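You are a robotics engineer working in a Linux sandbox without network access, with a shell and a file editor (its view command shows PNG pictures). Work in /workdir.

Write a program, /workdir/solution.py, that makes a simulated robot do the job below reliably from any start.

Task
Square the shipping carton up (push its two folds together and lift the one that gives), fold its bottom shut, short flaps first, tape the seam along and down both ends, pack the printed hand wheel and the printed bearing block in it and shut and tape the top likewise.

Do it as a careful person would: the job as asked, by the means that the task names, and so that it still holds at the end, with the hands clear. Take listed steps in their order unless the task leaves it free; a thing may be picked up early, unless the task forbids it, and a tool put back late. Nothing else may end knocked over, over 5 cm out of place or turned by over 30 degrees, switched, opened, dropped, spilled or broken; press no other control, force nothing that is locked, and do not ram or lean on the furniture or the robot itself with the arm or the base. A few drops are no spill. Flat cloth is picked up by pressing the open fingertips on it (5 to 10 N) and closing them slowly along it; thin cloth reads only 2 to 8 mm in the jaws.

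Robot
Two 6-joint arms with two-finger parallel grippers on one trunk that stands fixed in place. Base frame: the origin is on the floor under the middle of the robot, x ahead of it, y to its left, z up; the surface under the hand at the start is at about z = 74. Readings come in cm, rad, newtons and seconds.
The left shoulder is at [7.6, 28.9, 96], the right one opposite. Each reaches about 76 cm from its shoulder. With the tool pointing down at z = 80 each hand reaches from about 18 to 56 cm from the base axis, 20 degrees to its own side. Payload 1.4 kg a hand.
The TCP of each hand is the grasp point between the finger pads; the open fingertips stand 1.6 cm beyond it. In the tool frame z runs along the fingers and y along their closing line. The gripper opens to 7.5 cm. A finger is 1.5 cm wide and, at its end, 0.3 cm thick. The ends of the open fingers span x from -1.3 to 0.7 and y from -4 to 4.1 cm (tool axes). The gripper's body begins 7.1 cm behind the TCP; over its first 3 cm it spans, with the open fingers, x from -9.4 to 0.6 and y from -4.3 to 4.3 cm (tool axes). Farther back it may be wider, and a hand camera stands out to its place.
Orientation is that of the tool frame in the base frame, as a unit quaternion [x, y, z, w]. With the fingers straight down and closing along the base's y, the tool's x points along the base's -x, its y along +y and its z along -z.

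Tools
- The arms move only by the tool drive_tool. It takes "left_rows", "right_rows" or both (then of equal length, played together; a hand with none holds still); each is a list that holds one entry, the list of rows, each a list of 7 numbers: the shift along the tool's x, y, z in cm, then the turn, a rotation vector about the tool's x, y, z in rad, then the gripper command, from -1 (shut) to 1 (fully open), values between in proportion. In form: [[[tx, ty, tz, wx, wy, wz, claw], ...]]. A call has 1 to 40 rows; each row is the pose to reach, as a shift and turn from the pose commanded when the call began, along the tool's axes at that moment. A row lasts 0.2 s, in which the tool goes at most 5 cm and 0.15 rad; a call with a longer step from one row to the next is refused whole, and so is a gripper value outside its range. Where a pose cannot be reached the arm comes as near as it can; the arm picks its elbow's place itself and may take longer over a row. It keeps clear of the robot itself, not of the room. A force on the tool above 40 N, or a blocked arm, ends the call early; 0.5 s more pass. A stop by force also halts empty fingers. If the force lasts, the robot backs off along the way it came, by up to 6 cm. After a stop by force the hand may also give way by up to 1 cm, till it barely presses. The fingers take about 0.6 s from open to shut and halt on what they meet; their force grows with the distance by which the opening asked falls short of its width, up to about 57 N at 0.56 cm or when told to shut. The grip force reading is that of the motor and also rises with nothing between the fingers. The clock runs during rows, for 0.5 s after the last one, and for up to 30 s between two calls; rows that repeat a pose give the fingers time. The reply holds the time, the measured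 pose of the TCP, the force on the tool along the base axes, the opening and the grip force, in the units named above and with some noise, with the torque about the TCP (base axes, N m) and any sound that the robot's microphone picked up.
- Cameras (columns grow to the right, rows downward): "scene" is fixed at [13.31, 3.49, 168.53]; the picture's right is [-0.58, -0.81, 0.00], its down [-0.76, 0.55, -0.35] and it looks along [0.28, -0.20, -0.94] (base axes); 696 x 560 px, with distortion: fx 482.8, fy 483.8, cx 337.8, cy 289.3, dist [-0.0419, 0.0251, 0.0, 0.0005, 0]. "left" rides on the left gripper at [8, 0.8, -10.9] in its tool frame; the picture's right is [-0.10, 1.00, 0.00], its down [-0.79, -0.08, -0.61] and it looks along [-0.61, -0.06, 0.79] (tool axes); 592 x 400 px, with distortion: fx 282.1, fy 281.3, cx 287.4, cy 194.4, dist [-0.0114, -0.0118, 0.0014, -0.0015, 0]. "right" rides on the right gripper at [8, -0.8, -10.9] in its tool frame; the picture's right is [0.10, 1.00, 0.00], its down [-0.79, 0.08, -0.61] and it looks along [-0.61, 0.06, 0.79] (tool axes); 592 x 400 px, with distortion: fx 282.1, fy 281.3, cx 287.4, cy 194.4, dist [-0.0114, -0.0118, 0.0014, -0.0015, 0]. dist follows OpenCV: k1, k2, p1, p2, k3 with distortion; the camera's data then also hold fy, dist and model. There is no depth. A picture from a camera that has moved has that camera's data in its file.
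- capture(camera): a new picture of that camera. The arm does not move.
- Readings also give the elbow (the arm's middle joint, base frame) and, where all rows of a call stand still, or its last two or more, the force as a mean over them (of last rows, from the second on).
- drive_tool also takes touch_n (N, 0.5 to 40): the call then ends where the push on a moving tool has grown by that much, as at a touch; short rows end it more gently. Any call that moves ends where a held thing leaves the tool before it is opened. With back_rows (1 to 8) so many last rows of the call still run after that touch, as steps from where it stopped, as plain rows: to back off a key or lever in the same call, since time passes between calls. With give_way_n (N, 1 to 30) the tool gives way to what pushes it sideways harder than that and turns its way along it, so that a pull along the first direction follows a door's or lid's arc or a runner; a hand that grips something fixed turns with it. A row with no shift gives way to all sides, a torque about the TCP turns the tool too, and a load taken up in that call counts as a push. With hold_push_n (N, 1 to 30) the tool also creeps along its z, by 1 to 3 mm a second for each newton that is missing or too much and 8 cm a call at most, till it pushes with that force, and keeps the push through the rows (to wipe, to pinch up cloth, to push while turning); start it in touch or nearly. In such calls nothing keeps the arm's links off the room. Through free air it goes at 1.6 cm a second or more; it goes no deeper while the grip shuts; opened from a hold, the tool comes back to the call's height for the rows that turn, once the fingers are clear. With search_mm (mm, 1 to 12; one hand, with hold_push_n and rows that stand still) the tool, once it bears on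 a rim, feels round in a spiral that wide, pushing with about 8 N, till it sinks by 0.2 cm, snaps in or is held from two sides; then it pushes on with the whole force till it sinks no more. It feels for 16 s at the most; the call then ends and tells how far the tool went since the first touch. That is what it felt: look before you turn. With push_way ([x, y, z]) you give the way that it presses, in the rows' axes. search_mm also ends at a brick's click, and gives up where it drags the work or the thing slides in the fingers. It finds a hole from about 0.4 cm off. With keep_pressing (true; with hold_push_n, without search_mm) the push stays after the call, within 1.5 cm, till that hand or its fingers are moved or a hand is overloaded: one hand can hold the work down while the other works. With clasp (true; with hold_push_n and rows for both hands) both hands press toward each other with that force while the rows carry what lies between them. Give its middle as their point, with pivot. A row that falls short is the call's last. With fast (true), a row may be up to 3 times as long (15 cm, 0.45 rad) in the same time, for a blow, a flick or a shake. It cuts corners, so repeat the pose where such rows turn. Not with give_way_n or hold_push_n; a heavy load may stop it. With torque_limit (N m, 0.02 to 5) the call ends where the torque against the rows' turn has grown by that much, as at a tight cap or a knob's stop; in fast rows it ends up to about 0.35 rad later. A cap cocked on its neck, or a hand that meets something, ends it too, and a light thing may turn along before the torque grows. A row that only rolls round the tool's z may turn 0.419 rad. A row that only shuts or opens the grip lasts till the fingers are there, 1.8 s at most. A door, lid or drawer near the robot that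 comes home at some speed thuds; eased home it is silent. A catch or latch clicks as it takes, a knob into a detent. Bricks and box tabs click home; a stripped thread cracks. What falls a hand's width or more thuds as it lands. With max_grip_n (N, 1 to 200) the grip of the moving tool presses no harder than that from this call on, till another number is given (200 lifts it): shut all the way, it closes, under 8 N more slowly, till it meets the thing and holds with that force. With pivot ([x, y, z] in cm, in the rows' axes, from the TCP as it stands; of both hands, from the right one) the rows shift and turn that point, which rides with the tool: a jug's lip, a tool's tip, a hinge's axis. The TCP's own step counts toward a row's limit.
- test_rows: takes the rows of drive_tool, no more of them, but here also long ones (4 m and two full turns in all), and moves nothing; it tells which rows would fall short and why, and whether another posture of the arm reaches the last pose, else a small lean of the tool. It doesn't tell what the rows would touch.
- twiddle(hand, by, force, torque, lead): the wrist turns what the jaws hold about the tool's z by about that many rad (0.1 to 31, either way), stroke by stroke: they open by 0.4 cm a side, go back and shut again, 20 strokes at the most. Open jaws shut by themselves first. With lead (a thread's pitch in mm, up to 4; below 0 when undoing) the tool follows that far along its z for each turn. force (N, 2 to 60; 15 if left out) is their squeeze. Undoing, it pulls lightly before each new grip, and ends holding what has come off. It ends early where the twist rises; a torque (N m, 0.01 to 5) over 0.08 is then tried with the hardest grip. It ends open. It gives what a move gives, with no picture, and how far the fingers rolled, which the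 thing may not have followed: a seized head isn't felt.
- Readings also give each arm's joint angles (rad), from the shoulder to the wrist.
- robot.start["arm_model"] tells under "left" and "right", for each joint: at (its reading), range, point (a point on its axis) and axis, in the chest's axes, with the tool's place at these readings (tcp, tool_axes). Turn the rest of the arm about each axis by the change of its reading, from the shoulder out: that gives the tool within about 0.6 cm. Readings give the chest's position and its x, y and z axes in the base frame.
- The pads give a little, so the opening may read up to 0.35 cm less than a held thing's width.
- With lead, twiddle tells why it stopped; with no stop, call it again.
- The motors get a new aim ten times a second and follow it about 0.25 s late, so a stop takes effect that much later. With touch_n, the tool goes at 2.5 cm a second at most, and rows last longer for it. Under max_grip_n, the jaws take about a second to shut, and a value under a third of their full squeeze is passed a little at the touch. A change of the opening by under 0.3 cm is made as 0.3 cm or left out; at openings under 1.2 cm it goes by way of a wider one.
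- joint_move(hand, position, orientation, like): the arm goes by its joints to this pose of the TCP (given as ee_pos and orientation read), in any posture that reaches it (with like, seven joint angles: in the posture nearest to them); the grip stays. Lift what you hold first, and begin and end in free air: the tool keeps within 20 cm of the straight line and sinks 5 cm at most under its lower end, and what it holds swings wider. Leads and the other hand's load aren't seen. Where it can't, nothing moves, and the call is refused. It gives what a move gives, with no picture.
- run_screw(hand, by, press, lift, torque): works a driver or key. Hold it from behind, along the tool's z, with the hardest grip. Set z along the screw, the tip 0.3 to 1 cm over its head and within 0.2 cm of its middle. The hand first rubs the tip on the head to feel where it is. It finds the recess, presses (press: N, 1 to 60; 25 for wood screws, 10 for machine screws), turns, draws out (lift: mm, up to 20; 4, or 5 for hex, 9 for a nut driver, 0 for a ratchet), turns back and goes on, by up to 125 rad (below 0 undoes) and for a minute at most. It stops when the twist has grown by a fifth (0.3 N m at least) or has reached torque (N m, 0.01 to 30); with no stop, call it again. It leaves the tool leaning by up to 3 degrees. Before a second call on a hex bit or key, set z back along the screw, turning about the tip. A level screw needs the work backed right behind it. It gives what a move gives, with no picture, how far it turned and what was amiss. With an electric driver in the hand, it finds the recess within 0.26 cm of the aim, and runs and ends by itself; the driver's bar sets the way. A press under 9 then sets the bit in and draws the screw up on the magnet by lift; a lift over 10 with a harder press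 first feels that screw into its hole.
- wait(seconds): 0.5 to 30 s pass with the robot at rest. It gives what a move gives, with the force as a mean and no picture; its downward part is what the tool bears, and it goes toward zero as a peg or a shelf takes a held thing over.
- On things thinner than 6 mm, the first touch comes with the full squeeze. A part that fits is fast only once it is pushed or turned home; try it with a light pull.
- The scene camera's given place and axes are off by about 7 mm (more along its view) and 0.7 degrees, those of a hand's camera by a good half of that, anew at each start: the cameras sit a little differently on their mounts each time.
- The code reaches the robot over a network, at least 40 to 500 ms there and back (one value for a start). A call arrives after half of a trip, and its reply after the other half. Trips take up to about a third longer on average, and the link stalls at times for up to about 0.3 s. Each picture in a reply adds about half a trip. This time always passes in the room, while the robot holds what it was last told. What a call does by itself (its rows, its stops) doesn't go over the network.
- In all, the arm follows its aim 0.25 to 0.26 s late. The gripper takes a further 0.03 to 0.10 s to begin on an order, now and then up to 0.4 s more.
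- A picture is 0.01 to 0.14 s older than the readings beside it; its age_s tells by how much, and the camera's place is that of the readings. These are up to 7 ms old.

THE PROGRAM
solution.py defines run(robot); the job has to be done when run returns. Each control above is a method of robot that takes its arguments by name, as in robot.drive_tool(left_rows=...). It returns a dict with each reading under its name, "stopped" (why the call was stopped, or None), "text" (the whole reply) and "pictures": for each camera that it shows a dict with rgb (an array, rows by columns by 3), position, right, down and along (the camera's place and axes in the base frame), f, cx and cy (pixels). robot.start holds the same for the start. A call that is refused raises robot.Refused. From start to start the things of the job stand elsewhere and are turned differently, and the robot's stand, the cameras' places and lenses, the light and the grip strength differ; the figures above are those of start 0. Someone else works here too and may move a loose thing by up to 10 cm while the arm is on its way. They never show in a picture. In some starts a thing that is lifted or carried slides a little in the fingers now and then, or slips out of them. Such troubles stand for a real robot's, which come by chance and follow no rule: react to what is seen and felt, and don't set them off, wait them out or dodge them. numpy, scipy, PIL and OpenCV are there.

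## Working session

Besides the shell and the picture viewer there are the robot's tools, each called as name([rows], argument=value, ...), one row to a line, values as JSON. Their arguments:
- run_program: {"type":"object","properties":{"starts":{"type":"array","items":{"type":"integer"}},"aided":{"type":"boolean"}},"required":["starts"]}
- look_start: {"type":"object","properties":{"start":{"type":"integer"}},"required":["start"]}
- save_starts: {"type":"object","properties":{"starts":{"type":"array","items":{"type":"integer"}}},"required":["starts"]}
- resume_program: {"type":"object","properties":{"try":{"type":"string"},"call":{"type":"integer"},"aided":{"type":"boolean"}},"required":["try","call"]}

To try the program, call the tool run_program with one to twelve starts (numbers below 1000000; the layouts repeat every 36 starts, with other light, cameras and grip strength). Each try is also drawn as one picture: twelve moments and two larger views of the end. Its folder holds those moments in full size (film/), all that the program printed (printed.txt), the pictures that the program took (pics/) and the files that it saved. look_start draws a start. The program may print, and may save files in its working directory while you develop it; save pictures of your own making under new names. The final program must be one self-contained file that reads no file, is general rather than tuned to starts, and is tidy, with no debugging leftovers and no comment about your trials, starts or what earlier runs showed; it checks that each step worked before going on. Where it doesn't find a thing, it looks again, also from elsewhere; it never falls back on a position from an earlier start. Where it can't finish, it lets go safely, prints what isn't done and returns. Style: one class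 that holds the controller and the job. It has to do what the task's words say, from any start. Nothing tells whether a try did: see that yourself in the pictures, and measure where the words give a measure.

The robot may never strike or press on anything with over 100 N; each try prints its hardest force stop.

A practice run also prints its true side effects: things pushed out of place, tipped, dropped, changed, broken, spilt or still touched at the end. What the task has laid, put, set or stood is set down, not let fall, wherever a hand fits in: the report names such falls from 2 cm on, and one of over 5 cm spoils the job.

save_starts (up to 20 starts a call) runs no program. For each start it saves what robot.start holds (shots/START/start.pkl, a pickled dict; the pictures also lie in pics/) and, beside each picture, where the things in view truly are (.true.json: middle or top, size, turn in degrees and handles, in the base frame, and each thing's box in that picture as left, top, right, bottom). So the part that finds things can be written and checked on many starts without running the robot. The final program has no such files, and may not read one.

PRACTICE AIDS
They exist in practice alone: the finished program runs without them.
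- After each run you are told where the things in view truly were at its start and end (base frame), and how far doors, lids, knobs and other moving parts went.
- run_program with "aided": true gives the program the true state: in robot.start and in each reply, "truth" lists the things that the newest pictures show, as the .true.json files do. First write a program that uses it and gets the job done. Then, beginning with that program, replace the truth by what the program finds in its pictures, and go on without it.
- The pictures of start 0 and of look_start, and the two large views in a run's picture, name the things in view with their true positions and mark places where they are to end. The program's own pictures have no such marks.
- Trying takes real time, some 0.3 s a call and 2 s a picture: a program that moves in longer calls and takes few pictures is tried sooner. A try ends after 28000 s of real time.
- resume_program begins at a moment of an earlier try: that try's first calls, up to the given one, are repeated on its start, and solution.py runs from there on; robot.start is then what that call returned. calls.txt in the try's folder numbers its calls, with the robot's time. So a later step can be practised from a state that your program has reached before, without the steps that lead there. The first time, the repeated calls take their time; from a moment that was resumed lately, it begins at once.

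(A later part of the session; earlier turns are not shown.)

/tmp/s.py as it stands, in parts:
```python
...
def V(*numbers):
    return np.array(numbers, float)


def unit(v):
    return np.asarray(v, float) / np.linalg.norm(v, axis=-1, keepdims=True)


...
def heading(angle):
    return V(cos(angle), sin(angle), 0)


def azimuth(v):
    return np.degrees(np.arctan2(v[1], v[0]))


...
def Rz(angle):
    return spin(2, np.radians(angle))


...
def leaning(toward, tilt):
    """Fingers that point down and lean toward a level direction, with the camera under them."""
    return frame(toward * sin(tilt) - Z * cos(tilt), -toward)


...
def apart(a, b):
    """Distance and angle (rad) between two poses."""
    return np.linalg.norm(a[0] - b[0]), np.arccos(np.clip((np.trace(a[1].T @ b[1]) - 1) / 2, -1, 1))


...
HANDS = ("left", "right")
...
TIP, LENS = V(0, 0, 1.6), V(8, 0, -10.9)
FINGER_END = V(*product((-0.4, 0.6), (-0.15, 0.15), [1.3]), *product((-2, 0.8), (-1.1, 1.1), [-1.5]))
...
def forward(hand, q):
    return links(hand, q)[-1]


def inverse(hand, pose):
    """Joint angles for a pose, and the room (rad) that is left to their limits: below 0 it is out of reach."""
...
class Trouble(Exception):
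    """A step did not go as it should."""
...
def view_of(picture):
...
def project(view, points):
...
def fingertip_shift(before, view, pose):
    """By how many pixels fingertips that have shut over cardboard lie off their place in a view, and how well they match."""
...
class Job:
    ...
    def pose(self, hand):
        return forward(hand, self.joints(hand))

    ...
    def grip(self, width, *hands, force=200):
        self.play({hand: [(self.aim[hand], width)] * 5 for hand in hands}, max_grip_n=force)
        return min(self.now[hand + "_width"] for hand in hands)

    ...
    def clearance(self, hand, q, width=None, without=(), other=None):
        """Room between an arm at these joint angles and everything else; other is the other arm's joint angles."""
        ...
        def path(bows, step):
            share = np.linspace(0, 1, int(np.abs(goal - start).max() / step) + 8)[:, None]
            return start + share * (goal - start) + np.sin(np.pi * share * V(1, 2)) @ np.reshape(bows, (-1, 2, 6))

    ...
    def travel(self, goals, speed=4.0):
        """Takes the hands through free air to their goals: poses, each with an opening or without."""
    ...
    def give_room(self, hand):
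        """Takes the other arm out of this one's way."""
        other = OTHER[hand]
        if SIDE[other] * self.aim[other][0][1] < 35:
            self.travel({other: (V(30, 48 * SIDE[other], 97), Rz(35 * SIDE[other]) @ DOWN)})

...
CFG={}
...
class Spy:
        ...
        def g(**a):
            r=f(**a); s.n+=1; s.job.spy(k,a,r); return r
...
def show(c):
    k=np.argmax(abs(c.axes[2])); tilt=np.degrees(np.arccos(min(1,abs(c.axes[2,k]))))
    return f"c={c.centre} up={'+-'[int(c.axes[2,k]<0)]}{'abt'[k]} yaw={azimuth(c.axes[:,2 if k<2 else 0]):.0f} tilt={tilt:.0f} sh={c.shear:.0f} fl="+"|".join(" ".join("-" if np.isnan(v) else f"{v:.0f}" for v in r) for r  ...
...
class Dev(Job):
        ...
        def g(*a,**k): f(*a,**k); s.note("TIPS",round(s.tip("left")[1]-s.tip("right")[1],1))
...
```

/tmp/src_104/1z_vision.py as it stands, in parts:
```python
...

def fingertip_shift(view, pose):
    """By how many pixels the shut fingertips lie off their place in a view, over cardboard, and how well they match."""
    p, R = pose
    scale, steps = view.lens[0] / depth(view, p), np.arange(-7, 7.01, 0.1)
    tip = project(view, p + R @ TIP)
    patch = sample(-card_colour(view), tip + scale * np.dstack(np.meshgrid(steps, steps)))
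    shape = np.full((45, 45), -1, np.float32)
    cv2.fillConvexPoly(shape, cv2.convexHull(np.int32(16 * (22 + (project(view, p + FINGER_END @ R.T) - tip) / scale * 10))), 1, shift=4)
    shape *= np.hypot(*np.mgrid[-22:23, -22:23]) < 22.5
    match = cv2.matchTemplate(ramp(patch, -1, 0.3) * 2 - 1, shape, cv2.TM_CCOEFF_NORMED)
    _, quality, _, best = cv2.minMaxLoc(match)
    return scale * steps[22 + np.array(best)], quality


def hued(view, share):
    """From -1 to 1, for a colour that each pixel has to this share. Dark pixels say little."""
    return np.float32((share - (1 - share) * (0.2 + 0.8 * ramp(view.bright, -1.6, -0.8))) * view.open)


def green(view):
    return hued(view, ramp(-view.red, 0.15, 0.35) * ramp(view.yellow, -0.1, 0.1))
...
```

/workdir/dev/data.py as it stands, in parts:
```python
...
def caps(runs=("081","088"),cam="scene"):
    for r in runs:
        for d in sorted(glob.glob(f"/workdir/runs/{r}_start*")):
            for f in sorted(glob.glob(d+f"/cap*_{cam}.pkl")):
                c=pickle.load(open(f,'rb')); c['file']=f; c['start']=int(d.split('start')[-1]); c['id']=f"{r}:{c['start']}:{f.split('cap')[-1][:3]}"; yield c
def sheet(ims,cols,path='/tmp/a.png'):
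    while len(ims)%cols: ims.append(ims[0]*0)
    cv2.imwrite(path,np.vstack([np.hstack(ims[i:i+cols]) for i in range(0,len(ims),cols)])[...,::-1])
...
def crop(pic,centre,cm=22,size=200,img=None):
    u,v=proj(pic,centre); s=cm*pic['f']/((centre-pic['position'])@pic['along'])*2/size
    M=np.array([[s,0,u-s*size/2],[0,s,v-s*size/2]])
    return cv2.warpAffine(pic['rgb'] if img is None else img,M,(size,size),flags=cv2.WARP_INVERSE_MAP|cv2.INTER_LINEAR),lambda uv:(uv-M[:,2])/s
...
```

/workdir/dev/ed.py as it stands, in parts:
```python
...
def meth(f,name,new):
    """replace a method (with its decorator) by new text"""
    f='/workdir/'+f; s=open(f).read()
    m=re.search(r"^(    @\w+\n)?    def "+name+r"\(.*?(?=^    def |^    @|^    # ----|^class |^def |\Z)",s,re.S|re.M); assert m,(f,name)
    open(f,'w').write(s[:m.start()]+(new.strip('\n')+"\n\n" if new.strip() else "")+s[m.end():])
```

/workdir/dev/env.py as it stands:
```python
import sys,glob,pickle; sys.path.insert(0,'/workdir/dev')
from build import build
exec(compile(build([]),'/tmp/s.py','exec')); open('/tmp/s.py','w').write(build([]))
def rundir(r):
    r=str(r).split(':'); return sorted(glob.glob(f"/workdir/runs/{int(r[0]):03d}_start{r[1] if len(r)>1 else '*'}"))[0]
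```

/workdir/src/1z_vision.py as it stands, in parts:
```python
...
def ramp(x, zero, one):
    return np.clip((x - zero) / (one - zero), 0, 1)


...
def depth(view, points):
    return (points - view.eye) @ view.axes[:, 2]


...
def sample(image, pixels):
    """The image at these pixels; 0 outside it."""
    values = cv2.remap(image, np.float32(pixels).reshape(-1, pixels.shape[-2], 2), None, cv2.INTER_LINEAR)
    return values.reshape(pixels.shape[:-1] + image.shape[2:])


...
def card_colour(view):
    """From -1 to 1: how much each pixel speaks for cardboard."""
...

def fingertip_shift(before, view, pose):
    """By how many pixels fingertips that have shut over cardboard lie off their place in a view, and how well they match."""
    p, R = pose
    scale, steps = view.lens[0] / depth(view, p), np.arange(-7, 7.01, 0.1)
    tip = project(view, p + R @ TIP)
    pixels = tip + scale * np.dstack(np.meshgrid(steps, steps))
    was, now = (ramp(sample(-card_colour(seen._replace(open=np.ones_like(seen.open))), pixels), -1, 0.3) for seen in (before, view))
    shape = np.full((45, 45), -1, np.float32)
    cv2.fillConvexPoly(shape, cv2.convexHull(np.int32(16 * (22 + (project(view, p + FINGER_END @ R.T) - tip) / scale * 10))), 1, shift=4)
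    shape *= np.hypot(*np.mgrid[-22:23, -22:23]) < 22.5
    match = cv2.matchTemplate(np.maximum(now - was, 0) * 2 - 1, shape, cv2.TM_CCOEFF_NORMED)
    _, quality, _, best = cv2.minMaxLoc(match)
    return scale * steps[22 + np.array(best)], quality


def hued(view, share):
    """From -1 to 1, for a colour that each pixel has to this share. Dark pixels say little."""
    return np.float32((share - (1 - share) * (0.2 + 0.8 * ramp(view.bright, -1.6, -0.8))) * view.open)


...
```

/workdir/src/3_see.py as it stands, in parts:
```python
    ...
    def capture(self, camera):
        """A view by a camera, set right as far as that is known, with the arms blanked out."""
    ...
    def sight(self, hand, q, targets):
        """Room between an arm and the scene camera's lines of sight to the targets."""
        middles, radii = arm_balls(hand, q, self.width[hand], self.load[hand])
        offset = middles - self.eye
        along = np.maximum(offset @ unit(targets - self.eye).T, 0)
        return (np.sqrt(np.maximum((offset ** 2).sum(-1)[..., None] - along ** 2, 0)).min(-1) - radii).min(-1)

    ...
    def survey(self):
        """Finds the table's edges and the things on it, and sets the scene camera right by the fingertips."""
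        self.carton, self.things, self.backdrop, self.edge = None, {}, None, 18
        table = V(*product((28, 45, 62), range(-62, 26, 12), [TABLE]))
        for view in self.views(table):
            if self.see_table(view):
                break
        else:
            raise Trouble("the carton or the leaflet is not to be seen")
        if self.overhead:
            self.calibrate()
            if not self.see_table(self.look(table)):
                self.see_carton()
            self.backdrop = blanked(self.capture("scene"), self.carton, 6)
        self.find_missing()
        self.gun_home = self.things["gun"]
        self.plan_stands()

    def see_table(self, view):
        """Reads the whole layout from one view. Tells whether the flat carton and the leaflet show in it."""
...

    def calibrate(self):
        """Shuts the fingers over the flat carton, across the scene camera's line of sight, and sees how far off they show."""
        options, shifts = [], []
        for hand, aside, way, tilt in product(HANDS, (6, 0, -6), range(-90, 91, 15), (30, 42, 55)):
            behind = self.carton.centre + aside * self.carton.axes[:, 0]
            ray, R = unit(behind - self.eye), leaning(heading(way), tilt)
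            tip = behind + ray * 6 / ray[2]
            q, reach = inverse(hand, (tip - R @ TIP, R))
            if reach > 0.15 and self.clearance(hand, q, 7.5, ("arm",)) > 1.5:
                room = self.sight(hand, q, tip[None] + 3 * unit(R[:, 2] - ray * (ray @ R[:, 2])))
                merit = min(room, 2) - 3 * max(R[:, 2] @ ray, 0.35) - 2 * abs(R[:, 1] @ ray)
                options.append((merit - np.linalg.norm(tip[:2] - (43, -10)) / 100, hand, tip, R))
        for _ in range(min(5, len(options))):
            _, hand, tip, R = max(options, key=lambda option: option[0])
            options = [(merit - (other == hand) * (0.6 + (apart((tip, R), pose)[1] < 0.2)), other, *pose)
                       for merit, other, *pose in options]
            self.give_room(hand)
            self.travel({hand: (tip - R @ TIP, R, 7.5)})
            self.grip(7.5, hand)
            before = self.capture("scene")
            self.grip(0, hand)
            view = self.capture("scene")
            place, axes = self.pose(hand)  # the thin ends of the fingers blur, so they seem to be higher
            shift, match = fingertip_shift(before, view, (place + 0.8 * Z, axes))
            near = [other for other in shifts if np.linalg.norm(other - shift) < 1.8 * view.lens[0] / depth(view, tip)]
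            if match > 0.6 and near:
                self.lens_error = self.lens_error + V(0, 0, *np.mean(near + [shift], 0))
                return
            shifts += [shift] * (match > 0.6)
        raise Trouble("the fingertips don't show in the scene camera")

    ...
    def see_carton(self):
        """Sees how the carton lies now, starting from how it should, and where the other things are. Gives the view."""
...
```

run_program(starts=[115,113,118,119,108,195,116], aided=true)

```text
start 115: the program ran to its end; ended at 72 s after 32 calls; force stops 0; side effects: none; picture: runs/105_start115/film.png
truly, at the start (base frame, cm): printed hand wheel middle [23.9, 12.1, 75.5], turned 75.0 degrees; shipping carton inside top [46.7, -5.4, 81.8], turned -179.0 degrees; printed bearing block middle [48.1, 9.4, 75.7], turned -25.0 degrees; red tape gun middle [41.6, -49.1, 76.9], turned 10.0 degrees; stepper driver middle [36.5, -64.0, 75.1], turned 82.0 degrees; stepper driver middle [43.9, -64.0, 75.1], turned -5.0 degrees; stepper driver middle [32.7, -69.5, 75.1], turned -90.0 degrees; stepper driver middle [40.2, -69.5, 75.1], turned -98.0 degrees; stepper driver middle [47.7, -69.5, 75.1], turned 100.0 degrees; fan mount middle [29.2, -86.0, 74.7], turned -90.0 degrees; shipping carton back top flap middle [32.0, -18.6, 75.1], turned to 0.0 degrees (shut 90.0, open 0.0); control unit middle [43.2, -86.0, 78.6], turned -90.0 degrees; shipping carton right top flap middle [29.0, -18.3, 74.4], turned to -0.0 degrees (shut 90.0, open 0.0); shipping carton front top flap middle [47.0, -18.2, 74.2], turned to 0.0 degrees (shut 90.0, open 0.0); shipping carton left top flap middle [50.0, -17.8, 74.8], turned to 0.0 degrees (shut 90.0, open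 0.0)
truly, at the end (base frame, cm): printed hand wheel middle [23.9, 12.1, 75.5], turned 75.0 degrees; shipping carton inside top [46.7, -5.4, 81.8], turned -179.0 degrees; printed bearing block middle [48.1, 9.4, 75.7], turned -25.0 degrees; shipping carton back wall middle [31.8, -10.0, 75.1], turned to 178.0 degrees (shut 90.0, open 0.0); shipping carton right wall middle [28.8, -10.0, 74.4], turned to 2.0 degrees (shut 90.0, open 0.0); shipping carton back bottom flap middle [31.6, -1.3, 75.1], turned to 0.0 degrees (shut 90.0, open 0.0); shipping carton right bottom flap middle [28.6, -1.8, 74.4], turned to -0.0 degrees (shut 90.0, open 0.0); shipping carton back top flap middle [32.0, -18.6, 75.1], turned to 0.0 degrees (shut 90.0, open 0.0); shipping carton right top flap middle [29.0, -18.3, 74.4], turned to -0.0 degrees (shut 90.0, open 0.0); shipping carton front bottom flap middle [46.6, -1.0, 74.2], turned to 0.0 degrees (shut 90.0, open 0.0); shipping carton left wall middle [49.8, -9.5, 74.8], turned to 2.0 degrees (shut 90.0, open 0.0); shipping carton front top flap middle [47.0, -18.2, 74.2], turned to 0.0 degrees (shut 90.0, open 0.0); shipping carton left bottom flap middle [49.6, -1.3, 74.8], turned to 0.0 degrees (shut 90.0, open 0.0); shipping carton left top flap middle [50.0, -17.8, 74.8], turned to 0.0 degrees (shut 90.0, open 0.0); red tape gun middle [41.6, -49.1, 76.9], turned 10.0 degrees; stepper driver middle [36.5, -64.0, 75.1], turned 82.0 degrees
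truly, parts that move: shipping carton back top flap turns from 90 (shut) to 0 (open) degrees: 0 at the start, 0 to 0 on the way, 0 at the end; shipping carton right top flap turns from 90 (shut) to 0 (open) degrees: -0 at the start, -0 to -0 on the way, -0 at the end; shipping carton front top flap turns from 90 (shut) to 0 (open) degrees: 0 at the start, 0 to 0 on the way, 0 at the end; shipping carton left top flap turns from 90 (shut) to 0 (open) degrees: 0 at the start, 0 to 0 on the way, 0 at the end; shipping carton back wall turns from 90 (shut) to 0 (open) degrees: 178 at the start, 178 to 178 on the way, 178 at the end; shipping carton right wall turns from 90 (shut) to 0 (open) degrees: 2 at the start, 2 to 2 on the way, 2 at the end; shipping carton back bottom flap turns from 90 (shut) to 0 (open) degrees: 0 at the start, 0 to 0 on the way, 0 at the end; shipping carton right bottom flap turns from 90 (shut) to 0 (open) degrees: -0 at the start, -0 to -0 on the way, -0 at the end
T0 find the things @31: the fingertips don't show in the scene camera survey>survey
END find the things calls 32 t 72 err 
Done: the carton is packed and taped.

start 113: the program ran to its end; ended at 32 s after 16 calls; force stops 0; side effects: none; picture: runs/105_start113/film.png
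truly, at the start (base frame, cm): shipping carton middle [43.2, -20.5, 74.2], turned -90.0 degrees; printed hand wheel middle [30.4, 1.7, 75.5], turned -97.0 degrees; shipping carton inside top [39.0, -20.5, 81.8], turned -90.0 degrees; printed bearing block middle [53.9, -5.1, 75.7], turned -125.0 degrees; shipping carton front bottom flap middle [34.6, -20.5, 74.2], turned to 0.0 degrees (shut 90.0, open 0.0); shipping carton left bottom flap middle [35.0, -17.5, 74.8], turned to 0.0 degrees (shut 90.0, open 0.0); shipping carton back bottom flap middle [34.6, -35.5, 75.1], turned to 0.0 degrees (shut 90.0, open 0.0); shipping carton left wall middle [43.2, -17.5, 74.8], turned to 2.0 degrees (shut 90.0, open 0.0); shipping carton back wall middle [43.2, -35.5, 75.1], turned to 178.0 degrees (shut 90.0, open 0.0); shipping carton left top flap middle [51.4, -17.5, 74.8], turned to 0.0 degrees (shut 90.0, open 0.0); shipping carton front top flap middle [51.8, -20.5, 74.2], turned to 0.0 degrees (shut 90.0, open 0.0); shipping carton back top flap middle [51.8, -35.5, 75.1], turned to 0.0 degrees (shut 90.0, open 0.0); red tape gun middle [46.6, -59.1, 76.9], turned 10.0 degrees
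truly, at the end (base frame, cm): shipping carton middle [43.2, -20.5, 74.2], turned -90.0 degrees; printed hand wheel middle [30.4, 1.7, 75.5], turned -97.0 degrees; shipping carton inside top [39.0, -20.5, 81.8], turned -90.0 degrees; printed bearing block middle [53.9, -5.1, 75.7], turned -125.0 degrees; red tape gun middle [46.6, -59.1, 76.9], turned 10.0 degrees; shipping carton back wall middle [43.2, -35.5, 75.1], turned to 178.0 degrees (shut 90.0, open 0.0); shipping carton back bottom flap middle [34.6, -35.5, 75.1], turned to 0.0 degrees (shut 90.0, open 0.0); shipping carton back top flap middle [51.8, -35.5, 75.1], turned to 0.0 degrees (shut 90.0, open 0.0); stepper driver middle [41.5, -74.0, 75.1], turned 82.0 degrees; stepper driver middle [48.9, -74.0, 75.1], turned -5.0 degrees; stepper driver middle [45.2, -79.5, 75.1], turned -98.0 degrees; stepper driver middle [37.7, -79.5, 75.1], turned -90.0 degrees; stepper driver middle [52.7, -79.5, 75.1], turned 100.0 degrees; shipping carton front bottom flap middle [34.6, -20.5, 74.2], turned to 0.0 degrees (shut 90.0, open 0.0); shipping carton front top flap middle [51.8, -20.5, 74.2], turned to 0.0 degrees (shut 90.0, open 0.0); shipping carton left wall middle [43.2, -17.5, 74.8], turned to 2.0 degrees (shut 90.0, open 0.0)
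truly, parts that move: shipping carton front bottom flap turns from 90 (shut) to 0 (open) degrees: 0 at the start, 0 to 0 on the way, 0 at the end; shipping carton left bottom flap turns from 90 (shut) to 0 (open) degrees: 0 at the start, 0 to 0 on the way, 0 at the end; shipping carton back bottom flap turns from 90 (shut) to 0 (open) degrees: 0 at the start, 0 to 0 on the way, 0 at the end; shipping carton left wall turns from 90 (shut) to 0 (open) degrees: 2 at the start, 2 to 2 on the way, 2 at the end; shipping carton back wall turns from 90 (shut) to 0 (open) degrees: 178 at the start, 178 to 178 on the way, 178 at the end; shipping carton left top flap turns from 90 (shut) to 0 (open) degrees: 0 at the start, 0 to 0 on the way, 0 at the end; shipping carton front top flap turns from 90 (shut) to 0 (open) degrees: 0 at the start, 0 to 0 on the way, 0 at the end; shipping carton back top flap turns from 90 (shut) to 0 (open) degrees: 0 at the start, 0 to 0 on the way, 0 at the end
END open the flat carton calls 16 t 27 err [-0.1 -1. ]
Done: the carton is packed and taped.

start 118: the program ran to its end; ended at 47 s after 26 calls; force stops 0; side effects: none; picture: runs/105_start118/film.png
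truly, at the start (base frame, cm): printed hand wheel middle [59.0, 1.0, 75.5], turned -139.0 degrees; shipping carton inside top [49.0, -15.5, 81.8], turned -90.0 degrees; printed bearing block middle [43.4, 11.3, 75.7], turned 150.0 degrees; shipping carton back bottom flap middle [44.6, -30.5, 75.1], turned to 0.0 degrees (shut 90.0, open 0.0); shipping carton front bottom flap middle [44.6, -15.5, 74.2], turned to 0.0 degrees (shut 90.0, open 0.0); shipping carton right bottom flap middle [45.0, -33.5, 74.4], turned to -0.0 degrees (shut 90.0, open 0.0); shipping carton left bottom flap middle [45.0, -12.5, 74.8], turned to 0.0 degrees (shut 90.0, open 0.0); shipping carton back wall middle [53.2, -30.5, 75.1], turned to 178.0 degrees (shut 90.0, open 0.0); shipping carton right wall middle [53.2, -33.5, 74.4], turned to 2.0 degrees (shut 90.0, open 0.0); shipping carton left wall middle [53.2, -12.5, 74.8], turned to 2.0 degrees (shut 90.0, open 0.0); shipping carton back top flap middle [61.8, -30.5, 75.1], turned to 0.0 degrees (shut 90.0, open 0.0); shipping carton right top flap middle [61.4, -33.5, 74.4], turned to -0.0 degrees (shut 90.0, open 0.0); shipping carton front top flap middle [61.8, -15.5, 74.2], turned to 0.0 degrees (shut 90.0, open 0.0); shipping carton left top flap middle [61.4, -12.5, 74.8], turned to 0.0 degrees (shut 90.0, open 0.0)
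truly, at the end (base frame, cm): printed hand wheel middle [59.0, 1.0, 75.5], turned -139.0 degrees; shipping carton inside top [49.0, -15.5, 81.8], turned -90.0 degrees; printed bearing block middle [43.4, 11.3, 75.7], turned 150.0 degrees; shipping carton right bottom flap middle [45.0, -33.5, 74.4], turned to -0.0 degrees (shut 90.0, open 0.0); shipping carton back bottom flap middle [44.6, -30.5, 75.1], turned to 0.0 degrees (shut 90.0, open 0.0); shipping carton right wall middle [53.2, -33.5, 74.4], turned to 2.0 degrees (shut 90.0, open 0.0); shipping carton back wall middle [53.2, -30.5, 75.1], turned to 178.0 degrees (shut 90.0, open 0.0); red tape gun middle [56.6, -54.1, 76.9], turned 10.0 degrees; stepper driver middle [51.5, -69.0, 75.1], turned 82.0 degrees; stepper driver middle [47.7, -74.5, 75.1], turned -90.0 degrees; shipping carton front bottom flap middle [44.6, -15.5, 74.2], turned to 0.0 degrees (shut 90.0, open 0.0)
truly, parts that move: shipping carton back bottom flap turns from 90 (shut) to 0 (open) degrees: 0 at the start, 0 to 0 on the way, 0 at the end; shipping carton front bottom flap turns from 90 (shut) to 0 (open) degrees: 0 at the start, 0 to 0 on the way, 0 at the end; shipping carton right bottom flap turns from 90 (shut) to 0 (open) degrees: -0 at the start, -0 to -0 on the way, -0 at the end; shipping carton left bottom flap turns from 90 (shut) to 0 (open) degrees: 0 at the start, 0 to 0 on the way, 0 at the end; shipping carton back wall turns from 90 (shut) to 0 (open) degrees: 178 at the start, 178 to 178 on the way, 178 at the end; shipping carton right wall turns from 90 (shut) to 0 (open) degrees: 2 at the start, 2 to 2 on the way, 2 at the end; shipping carton left wall turns from 90 (shut) to 0 (open) degrees: 2 at the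 start, 2 to 2 on the way, 2 at the end; shipping carton back top flap turns from 90 (shut) to 0 (open) degrees: 0 at the start, 0 to 0 on the way, 0 at the end
END open the flat carton calls 26 t 46 err [-0.3 -0.3]
Done: the carton is packed and taped.

start 119: the program ran to its end; ended at 36 s after 16 calls; force stops 0; side effects: none; picture: runs/105_start119/film.png
truly, at the start (base frame, cm): shipping carton middle [48.9, -16.6, 74.2], turned -58.0 degrees; printed hand wheel middle [44.5, 3.3, 75.5], turned -166.0 degrees; shipping carton inside top [45.4, -18.8, 81.8], turned -58.0 degrees; printed bearing block middle [67.0, 3.2, 75.7], turned -149.0 degrees; shipping carton left bottom flap middle [40.3, -18.4, 74.8], turned to 0.0 degrees (shut 90.0, open 0.0); shipping carton front bottom flap middle [41.6, -21.2, 74.2], turned to 0.0 degrees (shut 90.0, open 0.0); shipping carton left wall middle [47.3, -14.0, 74.8], turned to 2.0 degrees (shut 90.0, open 0.0); shipping carton back bottom flap middle [49.6, -33.8, 75.1], turned to 0.0 degrees (shut 90.0, open 0.0); shipping carton back wall middle [56.9, -29.2, 75.1], turned to 178.0 degrees (shut 90.0, open 0.0); shipping carton left top flap middle [54.3, -9.6, 74.8], turned to 0.0 degrees (shut 90.0, open 0.0); shipping carton front top flap middle [56.2, -12.0, 74.2], turned to 0.0 degrees (shut 90.0, open 0.0); shipping carton back top flap middle [64.2, -24.6, 75.1], turned to 0.0 degrees (shut 90.0, open 0.0); red tape gun middle [58.9, -56.9, 76.9], turned 31.0 degrees
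truly, at the end (base frame, cm): shipping carton middle [48.9, -16.6, 74.2], turned -58.0 degrees; printed hand wheel middle [44.5, 3.3, 75.5], turned -166.0 degrees; shipping carton inside top [45.4, -18.8, 81.8], turned -58.0 degrees; printed bearing block middle [67.0, 3.2, 75.7], turned -149.0 degrees; stepper driver middle [47.7, -79.5, 75.1], turned -90.0 degrees; stepper driver middle [51.5, -74.0, 75.1], turned 82.0 degrees; stepper driver middle [55.2, -79.5, 75.1], turned -98.0 degrees; stepper driver middle [58.9, -74.0, 75.1], turned -5.0 degrees; fan mount middle [44.2, -96.0, 74.7], turned -90.0 degrees; red tape gun middle [58.9, -56.9, 76.9], turned 31.0 degrees; stepper driver middle [62.7, -79.5, 75.1], turned 100.0 degrees; shipping carton back bottom flap middle [49.6, -33.8, 75.1], turned to 0.0 degrees (shut 90.0, open 0.0); control unit middle [58.2, -96.0, 78.6], turned -90.0 degrees
truly, parts that move: shipping carton left bottom flap turns from 90 (shut) to 0 (open) degrees: 0 at the start, 0 to 0 on the way, 0 at the end; shipping carton front bottom flap turns from 90 (shut) to 0 (open) degrees: 0 at the start, 0 to 0 on the way, 0 at the end; shipping carton left wall turns from 90 (shut) to 0 (open) degrees: 2 at the start, 2 to 2 on the way, 2 at the end; shipping carton back bottom flap turns from 90 (shut) to 0 (open) degrees: 0 at the start, 0 to 0 on the way, 0 at the end; shipping carton back wall turns from 90 (shut) to 0 (open) degrees: 178 at the start, 178 to 178 on the way, 178 at the end; shipping carton left top flap turns from 90 (shut) to 0 (open) degrees: 0 at the start, 0 to 0 on the way, 0 at the end; shipping carton front top flap turns from 90 (shut) to 0 (open) degrees: 0 at the start, 0 to 0 on the way, 0 at the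 end; shipping carton back top flap turns from 90 (shut) to 0 (open) degrees: 0 at the start, 0 to 0 on the way, 0 at the end
END open the flat carton calls 16 t 29 err [ 0.4 -0.3]
Done: the carton is packed and taped.

start 108: the program ran to its end; ended at 37 s after 17 calls; force stops 0; side effects: none; picture: runs/105_start108/film.png
truly, at the start (base frame, cm): shipping carton middle [37.8, -14.4, 74.2], turned -90.0 degrees; printed hand wheel middle [34.2, 3.4, 75.5], turned -122.0 degrees; shipping carton inside top [33.6, -14.3, 81.8], turned -90.0 degrees; printed bearing block middle [45.7, 2.8, 75.7], turned -108.0 degrees; shipping carton back wall middle [37.7, -29.3, 75.1], turned to 178.0 degrees (shut 90.0, open 0.0); shipping carton back bottom flap middle [29.1, -29.3, 75.1], turned to 0.0 degrees (shut 90.0, open 0.0); shipping carton right wall middle [37.7, -32.4, 74.4], turned to 2.0 degrees (shut 90.0, open 0.0); shipping carton right bottom flap middle [29.5, -32.3, 74.4], turned to -0.0 degrees (shut 90.0, open 0.0); shipping carton back top flap middle [46.4, -29.4, 75.1], turned to 0.0 degrees (shut 90.0, open 0.0); shipping carton right top flap middle [46.0, -32.4, 74.4], turned to -0.0 degrees (shut 90.0, open 0.0); shipping carton front bottom flap middle [29.2, -14.3, 74.2], turned to 0.0 degrees (shut 90.0, open 0.0); shipping carton left wall middle [37.8, -11.3, 74.8], turned to 2.0 degrees (shut 90.0, open 0.0); shipping carton left bottom flap middle [29.6, -11.3, 74.8], turned to 0.0 degrees (shut 90.0, open 0.0); shipping carton front top flap middle [46.4, -14.4, 74.2], turned to 0.0 degrees (shut 90.0, open 0.0); shipping carton left top flap middle [46.0, -11.4, 74.8], turned to 0.0 degrees (shut 90.0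, open 0.0); red tape gun middle [46.5, -56.8, 76.9], turned 1.0 degrees
truly, at the end (base frame, cm): shipping carton middle [37.8, -14.4, 74.2], turned -90.0 degrees; printed hand wheel middle [34.2, 3.4, 75.5], turned -122.0 degrees; shipping carton inside top [33.6, -14.3, 81.8], turned -90.0 degrees; printed bearing block middle [45.7, 2.8, 75.7], turned -108.0 degrees; shipping carton right bottom flap middle [29.5, -32.3, 74.4], turned to -0.0 degrees (shut 90.0, open 0.0); shipping carton back bottom flap middle [29.1, -29.3, 75.1], turned to 0.0 degrees (shut 90.0, open 0.0); stepper driver middle [37.7, -74.5, 75.1], turned -90.0 degrees; shipping carton right wall middle [37.7, -32.4, 74.4], turned to 2.0 degrees (shut 90.0, open 0.0); stepper driver middle [41.5, -69.0, 75.1], turned 82.0 degrees; shipping carton back wall middle [37.7, -29.3, 75.1], turned to 178.0 degrees (shut 90.0, open 0.0); red tape gun middle [46.5, -56.8, 76.9], turned 1.0 degrees
truly, parts that move: shipping carton back wall turns from 90 (shut) to 0 (open) degrees: 178 at the start, 178 to 178 on the way, 178 at the end; shipping carton back bottom flap turns from 90 (shut) to 0 (open) degrees: 0 at the start, 0 to 0 on the way, 0 at the end; shipping carton right wall turns from 90 (shut) to 0 (open) degrees: 2 at the start, 2 to 2 on the way, 2 at the end; shipping carton right bottom flap turns from 90 (shut) to 0 (open) degrees: -0 at the start, -0 to -0 on the way, -0 at the end; shipping carton back top flap turns from 90 (shut) to 0 (open) degrees: 0 at the start, 0 to 0 on the way, 0 at the end; shipping carton right top flap turns from 90 (shut) to 0 (open) degrees: -0 at the start, -0 to -0 on the way, -0 at the end; shipping carton front bottom flap turns from 90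 (shut) to 0 (open) degrees: 0 at the start, 0 to 0 on the way, 0 at the end; shipping carton left wall turns from 90 (shut) to 0 (open) degrees: 2 at the start, 2 to 2 on the way, 2 at the end
END open the flat carton calls 17 t 32 err [-0.1  0.7]
Done: the carton is packed and taped.

start 195: the program ran to its end; ended at 42 s after 22 calls; force stops 0; side effects: none; picture: runs/105_start195/film.png
truly, at the start (base frame, cm): shipping carton middle [45.5, -8.2, 74.2], turned -82.0 degrees; printed hand wheel middle [35.9, 13.7, 75.5], turned -26.0 degrees; shipping carton inside top [41.3, -8.8, 81.8], turned -82.0 degrees; printed bearing block middle [56.4, 16.3, 75.7], turned -122.0 degrees; shipping carton back bottom flap middle [39.0, -24.2, 75.1], turned to 0.0 degrees (shut 90.0, open 0.0); shipping carton front bottom flap middle [36.9, -9.4, 74.2], turned to 0.0 degrees (shut 90.0, open 0.0); shipping carton left bottom flap middle [36.9, -6.4, 74.8], turned to 0.0 degrees (shut 90.0, open 0.0); shipping carton right bottom flap middle [39.9, -27.2, 74.4], turned to -0.0 degrees (shut 90.0, open 0.0); shipping carton back wall middle [47.6, -23.0, 75.1], turned to 178.0 degrees (shut 90.0, open 0.0); shipping carton left wall middle [45.0, -5.2, 74.8], turned to 2.0 degrees (shut 90.0, open 0.0); shipping carton right wall middle [48.0, -26.0, 74.4], turned to 2.0 degrees (shut 90.0, open 0.0); shipping carton back top flap middle [56.1, -21.8, 75.1], turned to 0.0 degrees (shut 90.0, open 0.0); shipping carton front top flap middle [54.0, -7.0, 74.2], turned to 0.0 degrees (shut 90.0, open 0.0); shipping carton left top flap middle [53.2, -4.0, 74.8], turned to 0.0 degrees (shut 90.0, open 0.0); shipping carton right top flap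 middle [56.2, -24.8, 74.4], turned to -0.0 degrees (shut 90.0, open 0.0); carton leaflet middle [71.9, -11.0, 87.3], turned -84.0 degrees
truly, at the end (base frame, cm): shipping carton middle [45.5, -8.2, 74.2], turned -82.0 degrees; printed hand wheel middle [35.9, 13.7, 75.5], turned -26.0 degrees; shipping carton inside top [41.3, -8.8, 81.8], turned -82.0 degrees; printed bearing block middle [56.4, 16.3, 75.7], turned -122.0 degrees; stepper driver middle [37.7, -64.5, 75.1], turned -90.0 degrees; stepper driver middle [41.5, -59.0, 75.1], turned 82.0 degrees; stepper driver middle [48.9, -59.0, 75.1], turned -5.0 degrees; fan mount middle [34.2, -81.0, 74.7], turned -90.0 degrees; shipping carton right bottom flap middle [39.9, -27.2, 74.4], turned to -0.0 degrees (shut 90.0, open 0.0); red tape gun middle [49.8, -47.9, 76.9], turned -9.0 degrees; shipping carton back bottom flap middle [39.0, -24.2, 75.1], turned to 0.0 degrees (shut 90.0, open 0.0)
truly, parts that move: shipping carton back bottom flap turns from 90 (shut) to 0 (open) degrees: 0 at the start, 0 to 0 on the way, 0 at the end; shipping carton front bottom flap turns from 90 (shut) to 0 (open) degrees: 0 at the start, 0 to 0 on the way, 0 at the end; shipping carton left bottom flap turns from 90 (shut) to 0 (open) degrees: 0 at the start, 0 to 0 on the way, 0 at the end; shipping carton right bottom flap turns from 90 (shut) to 0 (open) degrees: -0 at the start, -0 to -0 on the way, -0 at the end; shipping carton back wall turns from 90 (shut) to 0 (open) degrees: 178 at the start, 178 to 178 on the way, 178 at the end; shipping carton left wall turns from 90 (shut) to 0 (open) degrees: 2 at the start, 2 to 2 on the way, 2 at the end; shipping carton right wall turns from 90 (shut) to 0 (open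) degrees: 2 at the start, 2 to 2 on the way, 2 at the end; shipping carton back top flap turns from 90 (shut) to 0 (open) degrees: 0 at the start, 0 to 0 on the way, 0 at the end
END open the flat carton calls 22 t 42 err [0.2 0.1]
Done: the carton is packed and taped.

start 116: the program ran to its end; ended at 32 s after 16 calls; force stops 0; side effects: none; picture: runs/105_start116/film.png
truly, at the start (base frame, cm): shipping carton middle [49.6, -17.5, 74.2], turned -103.0 degrees; printed hand wheel middle [52.1, 9.9, 75.5], turned 8.0 degrees; shipping carton inside top [45.5, -16.5, 81.8], turned -103.0 degrees; printed bearing block middle [44.0, 3.8, 75.7], turned -54.0 degrees; shipping carton back bottom flap middle [37.8, -30.0, 75.1], turned to 0.0 degrees (shut 90.0, open 0.0); shipping carton front bottom flap middle [41.2, -15.5, 74.2], turned to 0.0 degrees (shut 90.0, open 0.0); shipping carton left bottom flap middle [42.3, -12.6, 74.8], turned to 0.0 degrees (shut 90.0, open 0.0); shipping carton back wall middle [46.2, -32.0, 75.1], turned to 178.0 degrees (shut 90.0, open 0.0); shipping carton left wall middle [50.3, -14.5, 74.8], turned to 2.0 degrees (shut 90.0, open 0.0); shipping carton back top flap middle [54.6, -34.1, 75.1], turned to 0.0 degrees (shut 90.0, open 0.0); shipping carton left top flap middle [58.4, -16.5, 74.8], turned to 0.0 degrees (shut 90.0, open 0.0); shipping carton front top flap middle [58.0, -19.5, 74.2], turned to 0.0 degrees (shut 90.0, open 0.0); red tape gun middle [48.8, -52.7, 76.9], turned 13.0 degrees
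truly, at the end (base frame, cm): shipping carton middle [49.6, -17.5, 74.2], turned -103.0 degrees; printed hand wheel middle [52.1, 9.9, 75.5], turned 8.0 degrees; shipping carton inside top [45.5, -16.5, 81.8], turned -103.0 degrees; printed bearing block middle [44.0, 3.8, 75.7], turned -54.0 degrees; stepper driver middle [42.7, -74.5, 75.1], turned -90.0 degrees; stepper driver middle [46.5, -69.0, 75.1], turned 82.0 degrees; stepper driver middle [50.2, -74.5, 75.1], turned -98.0 degrees; fan mount middle [39.2, -91.0, 74.7], turned -90.0 degrees; stepper driver middle [53.9, -69.0, 75.1], turned -5.0 degrees; red tape gun middle [48.8, -52.7, 76.9], turned 13.0 degrees; stepper driver middle [57.7, -74.5, 75.1], turned 100.0 degrees; control unit middle [53.2, -91.0, 78.6], turned -90.0 degrees; shipping carton back bottom flap middle [37.8, -30.0, 75.1], turned to 0.0 degrees (shut 90.0, open 0.0); shipping carton back wall middle [46.2, -32.0, 75.1], turned to 178.0 degrees (shut 90.0, open 0.0); shipping carton back top flap middle [54.6, -34.1, 75.1], turned to 0.0 degrees (shut 90.0, open 0.0); blue fuse middle [44.4, -107.0, 75.4], turned -90.0 degrees
truly, parts that move: shipping carton back bottom flap turns from 90 (shut) to 0 (open) degrees: 0 at the start, 0 to 0 on the way, 0 at the end; shipping carton front bottom flap turns from 90 (shut) to 0 (open) degrees: 0 at the start, 0 to 0 on the way, 0 at the end; shipping carton left bottom flap turns from 90 (shut) to 0 (open) degrees: 0 at the start, 0 to 0 on the way, 0 at the end; shipping carton back wall turns from 90 (shut) to 0 (open) degrees: 178 at the start, 178 to 178 on the way, 178 at the end; shipping carton left wall turns from 90 (shut) to 0 (open) degrees: 2 at the start, 2 to 2 on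 the way, 2 at the end; shipping carton back top flap turns from 90 (shut) to 0 (open) degrees: 0 at the start, 0 to 0 on the way, 0 at the end; shipping carton left top flap turns from 90 (shut) to 0 (open) degrees: 0 at the start, 0 to 0 on the way, 0 at the end; shipping carton front top flap turns from 90 (shut) to 0 (open) degrees: 0 at the start, 0 to 0 on the way, 0 at the end
END open the flat carton calls 16 t 27 err [0.1 0.7]
Done: the carton is packed and taped.
```

```bash
cd /workdir && grep -H "TIPS" runs/105_*/log.txt | sed 's/runs.105_start//; s/.log.txt: *# TIPS//; s/  */ /g'; cat > dev/e30.py <<'EOF'
exec(open('/workdir/dev/data.py').read())
import sys
ims=[]; last=None
for c in caps((sys.argv[1],),'scene'):
    if c['start'] in map(int,sys.argv[2:]) and last and int(c['id'][-3:])-int(last['id'][-3:])==2 and any(c['width'][h]<1<last['width'][h] for h in HANDS):
        h=[h for h in HANDS if c['width'][h]<1<last['width'][h]][0]; p,R=forward(h,c['q'][h]); v=view_of(c['pic']); b=view_of(last['pic'])
        im,f=crop(c['pic'],p+R@TIP,8,200); im=np.ascontiguousarray(im); im0=crop(last['pic'],p+R@TIP,8,200)[0]
        cv2.polylines(im,[cv2.convexHull(np.int32(f(project(v,p+0.8*Z+FINGER_END@R.T))))],True,(0,255,0))
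        s,m=fingertip_shift(b,v,(p+0.8*Z,R)); print(c['id'],h,s.round(1),round(m,2))
        cv2.polylines(im,[cv2.convexHull(np.int32(f(s+project(v,p+0.8*Z+FINGER_END@R.T))))],True,(255,0,0))
        ims.append(np.vstack([im0,im]))
    last=c
sheet(ims,8)
EOF
python dev/e30.py 105 115 118 >/dev/null
```

```text
108 [ 36.1 -18.9 82.5] tilt30 az-90 [ 1.6 -10.1] 0.67
108 [ 36. -29.8 82.5] tilt30 az-90 [ 0.9 -8.5] 0.75
113 [ 41. -20.4 82.2] tilt55 az90 [-1.2 7.3] 0.78
113 [ 41.1 -25.9 82.5] tilt42 az90 [-1.8 8.9] 0.80
115 [31.7 -8.8 82. ] tilt55 az-90 [-25.2 -10.1] 0.53
115 [ 32.1 -11.9 82.1] tilt55 az90 [24.7 13.5] 0.59
115 [31.7 -9.3 82.5] tilt55 az-75 [ 8.4 -15.2] 0.57
115 [ 31.7 -11.8 82. ] tilt55 az75 [ 6.7 -14.6] 0.58
115 [31.2 -9.6 82. ] tilt55 az-60 [ 10.7 -15.7] 0.53
116 [ 47.6 -18.2 82.2] tilt55 az90 [ 2. -1.6] 0.78
116 [ 47.5 -18.3 82.3] tilt55 az75 [ 2. -1.2] 0.78
118 [ 51.8 -17.8 82.1] tilt55 az-75 [-2.8 -7. ] 0.76
118 [ 51.6 -23.5 82.1] tilt55 az-75 [-0.7 -4.4] 0.79
119 [ 46.5 -16.9 82.3] tilt55 az90 [ 6.5 13.6] 0.79
119 [ 45.9 -16.9 82.3] tilt55 az75 [ 5.9 11.8] 0.81
195 [ 43.7 -14.5 82.4] tilt42 az-90 [-7.8 7.8] 0.72
195 [ 44.6 -20.2 82.1] tilt42 az-75 [-8.1 5.4] 0.75
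```

View /tmp/a.png

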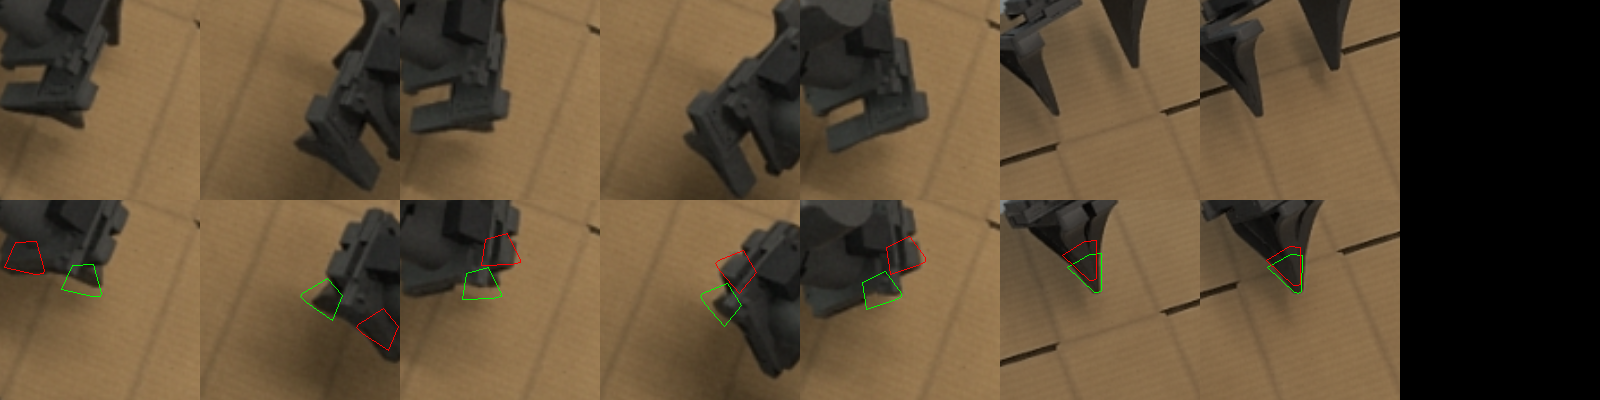

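```bash
cd /workdir && python - <<'EOF'
import sys,re; sys.path.insert(0,'dev')
from ed import *
s=open('src/1z_vision.py').read()
a=s.index('def fingertip_shift'); b=s.index('def hued')
s=s[:a]+'''def fingertip_shift(view, pose):
    """By how many pixels the shut fingertips lie off their place in a view, over cardboard, and how well they match.
    Of like shapes it takes the foremost, since the corners of the gripper lie behind its tips."""
    p, R = pose
    scale, steps = view.lens[0] / depth(view, p), np.arange(-7, 7.01, 0.1)
    tip = project(view, p + R @ TIP)
    patch = sample(-card_colour(view), tip + scale * np.dstack(np.meshgrid(steps, steps)))
    shape = np.full((45, 45), -1, np.float32)
    outline = 22 + (project(view, p + FINGER_END @ R.T) - tip) / scale * 10
    cv2.fillConvexPoly(shape, cv2.convexHull(np.int32(16 * outline)), 1, shift=4)
    shape *= np.hypot(*np.mgrid[-22:23, -22:23]) < 22.5
    match = cv2.matchTemplate(ramp(patch, -1, 0.3) * 2 - 1, shape, cv2.TM_CCOEFF_NORMED)
    shifts = np.dstack(np.meshgrid(steps[22:-22], steps[22:-22]))
    peaks = (match == cv2.dilate(match, np.ones((9, 9)))) & (match > 0.55)
    merit = match + peaks * (1 + 0.06 * shifts @ unit(22 - outline.mean(0)))
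    best = np.unravel_index(np.argmax(merit), merit.shape)
    return scale * shifts[best], match[best]


'''+s[b:]
open('src/1z_vision.py','w').write(s)
meth('src/3_see.py','calibrate','''
    def calibrate(self):
        """Holds shut fingertips over the flat carton, across the scene camera's line of sight, and sees how far off they show."""
        options, shifts = [], []
        for hand, aside, way, tilt, roll in product(HANDS, (6, 0, -6), range(-90, 91, 15), (30, 42, 55), (0, 60, -60)):
            behind = self.carton.centre + aside * self.carton.axes[:, 0]
            ray, R = unit(behind - self.eye), leaning(heading(way), tilt) @ Rz(roll)
            tip = behind + ray * 6 / ray[2]
            q, reach = inverse(hand, (tip - R @ TIP, R))
            if reach > 0.15 and self.clearance(hand, q, 0, ("arm",)) > 2:
                room = self.sight(hand, q, tip[None] + 5 * unit(R[:, 2] - ray * (ray @ R[:, 2])))
                merit = min(room, 4) - 3 * max(R[:, 2] @ ray, 0.35) - abs(roll) / 200
                options.append((merit - np.linalg.norm(tip[:2] - (43, -10)) / 100, hand, tip, R))
        for _ in range(min(5, len(options))):
            _, hand, tip, R = max(options, key=lambda option: option[0])
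            options = [(merit - (other == hand) * (0.7 + (apart((tip, R), pose)[1] < 0.2)), other, *pose)
                       for merit, other, *pose in options]
            self.give_room(hand)
            self.travel({hand: (tip - R @ TIP, R, 0)})
            self.grip(0, hand)
            view = self.capture("scene")
            place, axes = self.pose(hand)  # the thin ends of the fingers blur, so they seem to be higher
            shift, match = fingertip_shift(view._replace(open=np.ones_like(view.open)), (place + 0.8 * Z, axes))
            near = [other for other in shifts if np.linalg.norm(other - shift) < 1.6 * view.lens[0] / depth(view, tip)]
            if match > 0.65 and near:
                self.lens_error = self.lens_error + V(0, 0, *np.mean(near + [shift], 0))
                return
            shifts += [shift] * (match > 0.65)
        raise Trouble("the fingertips don't show in the scene camera")
''')
EOF
cat > dev/x5.py <<'EOF'
_fs=fingertip_shift
def fingertip_shift(b,pose):
    r=_fs(b,pose); open("log.txt","a").write(f"  # TIPS {pose[0]} tilt{np.degrees(np.arccos(-pose[1][2,2])):.0f} az{azimuth(pose[1][:,2]):.0f} y{pose[1][2,1]:.1f} {r[0]} {r[1]:.2f}\n"); return r
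class Dev5(Dev):
    def survey(s):
        super().survey(); s.see_carton()
CFG["cls"]="Dev5"
EOF
cat > dev/e31.py <<'EOF'
# offline: which calibration poses would be chosen
exec(open('/workdir/dev/data.py').read())
import time
class Stop(Exception): pass
for s in list(range(100,210,5))+[2,4,17,108,118]:
    try: S=pickle.load(open(f'/workdir/shots/{s}/start.pkl','rb'))
    except: continue
    class R: start=S; Refused=Stop
    j=Job(R)
    if not j.overhead or not j.see_table(view_of(S['pictures']['scene'])): continue
    out=[]
    j.give_room=lambda h:None; j.grip=lambda *a:None
    def tr(g):
        (h,(p,R_,w)),=g.items(); q=inverse(h,(p,R_))[0]; tip=p+R_@TIP; ray=unit(tip-j.eye); j.width[h]=0
        out.append(f"{h[0]} t{np.degrees(np.arccos(-R_[2,2])):.0f} y{R_[2,1]:.1f} ang{np.degrees(np.arccos(R_[:,2]@ray)):.0f} room{j.sight(h,q,tip[None]+5*unit(R_[:,2]-ray*(ray@R_[:,2]))):.1f}")
        if len(out)==2: raise Stop
    j.travel=tr; v=view_of(S['pictures']['scene']); j.capture=lambda c:v
    try: j.calibrate()
    except Stop: pass
    print(s,' | '.join(out))
EOF
python dev/e31.py
```

```text
Traceback (most recent call last):
  File "/workdir/dev/e31.py", line 18, in <module>
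    try: j.calibrate()
         ~~~~~~~~~~~^^
  File "/tmp/s.py", line 938, in calibrate
    shifts += [shift] * (match > 0.65)
              ~~~~~~~~^~~~~~~~~~~~~~~~
TypeError: can't multiply sequence by non-int of type 'numpy.bool'
```

```bash
cd /workdir && sed -i 's/return scale \* shifts\[best\], match\[best\]/return scale * shifts[best], float(match[best])/' src/1z_vision.py && python dev/e31.py
```

```text
115 l t55 y0.0 ang60 room4.7 | r t55 y-0.0 ang56 room4.7
125 r t42 y0.0 ang70 room4.8 | r t55 y-0.0 ang78 room4.8
130 r t55 y-0.0 ang72 room4.8 | r t55 y-0.0 ang76 room4.9
145 r t55 y-0.0 ang72 room4.8 | r t55 y-0.0 ang76 room4.9
155 r t55 y-0.0 ang71 room4.8 | r t55 y-0.0 ang75 room4.8
160 r t55 y-0.0 ang70 room4.8 | r t55 y-0.0 ang67 room4.8
170 r t55 y-0.0 ang71 room4.8 | r t55 y-0.0 ang74 room4.9
180 r t55 y-0.0 ang69 room4.8 | r t55 y-0.0 ang69 room4.8
190 r t55 y-0.0 ang73 room4.8 | r t55 y-0.0 ang77 room4.9
195 l t42 y-0.0 ang82 room4.9 | r t42 y-0.0 ang75 room4.8
200 r t55 y-0.0 ang70 room4.8 | r t55 y-0.0 ang73 room4.8
205 r t55 y-0.0 ang69 room4.8 | r t55 y-0.0 ang70 room4.8
2 r t55 y-0.0 ang78 room4.8 | l t55 y0.0 ang68 room4.8
4 l t55 y0.0 ang74 room4.8 | r t55 y0.0 ang74 room4.8
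17 r t55 y-0.0 ang74 room4.8 | r t42 y0.0 ang71 room4.8
118 l t55 y0.0 ang80 room4.9 | r t55 y0.0 ang76 room4.8
```

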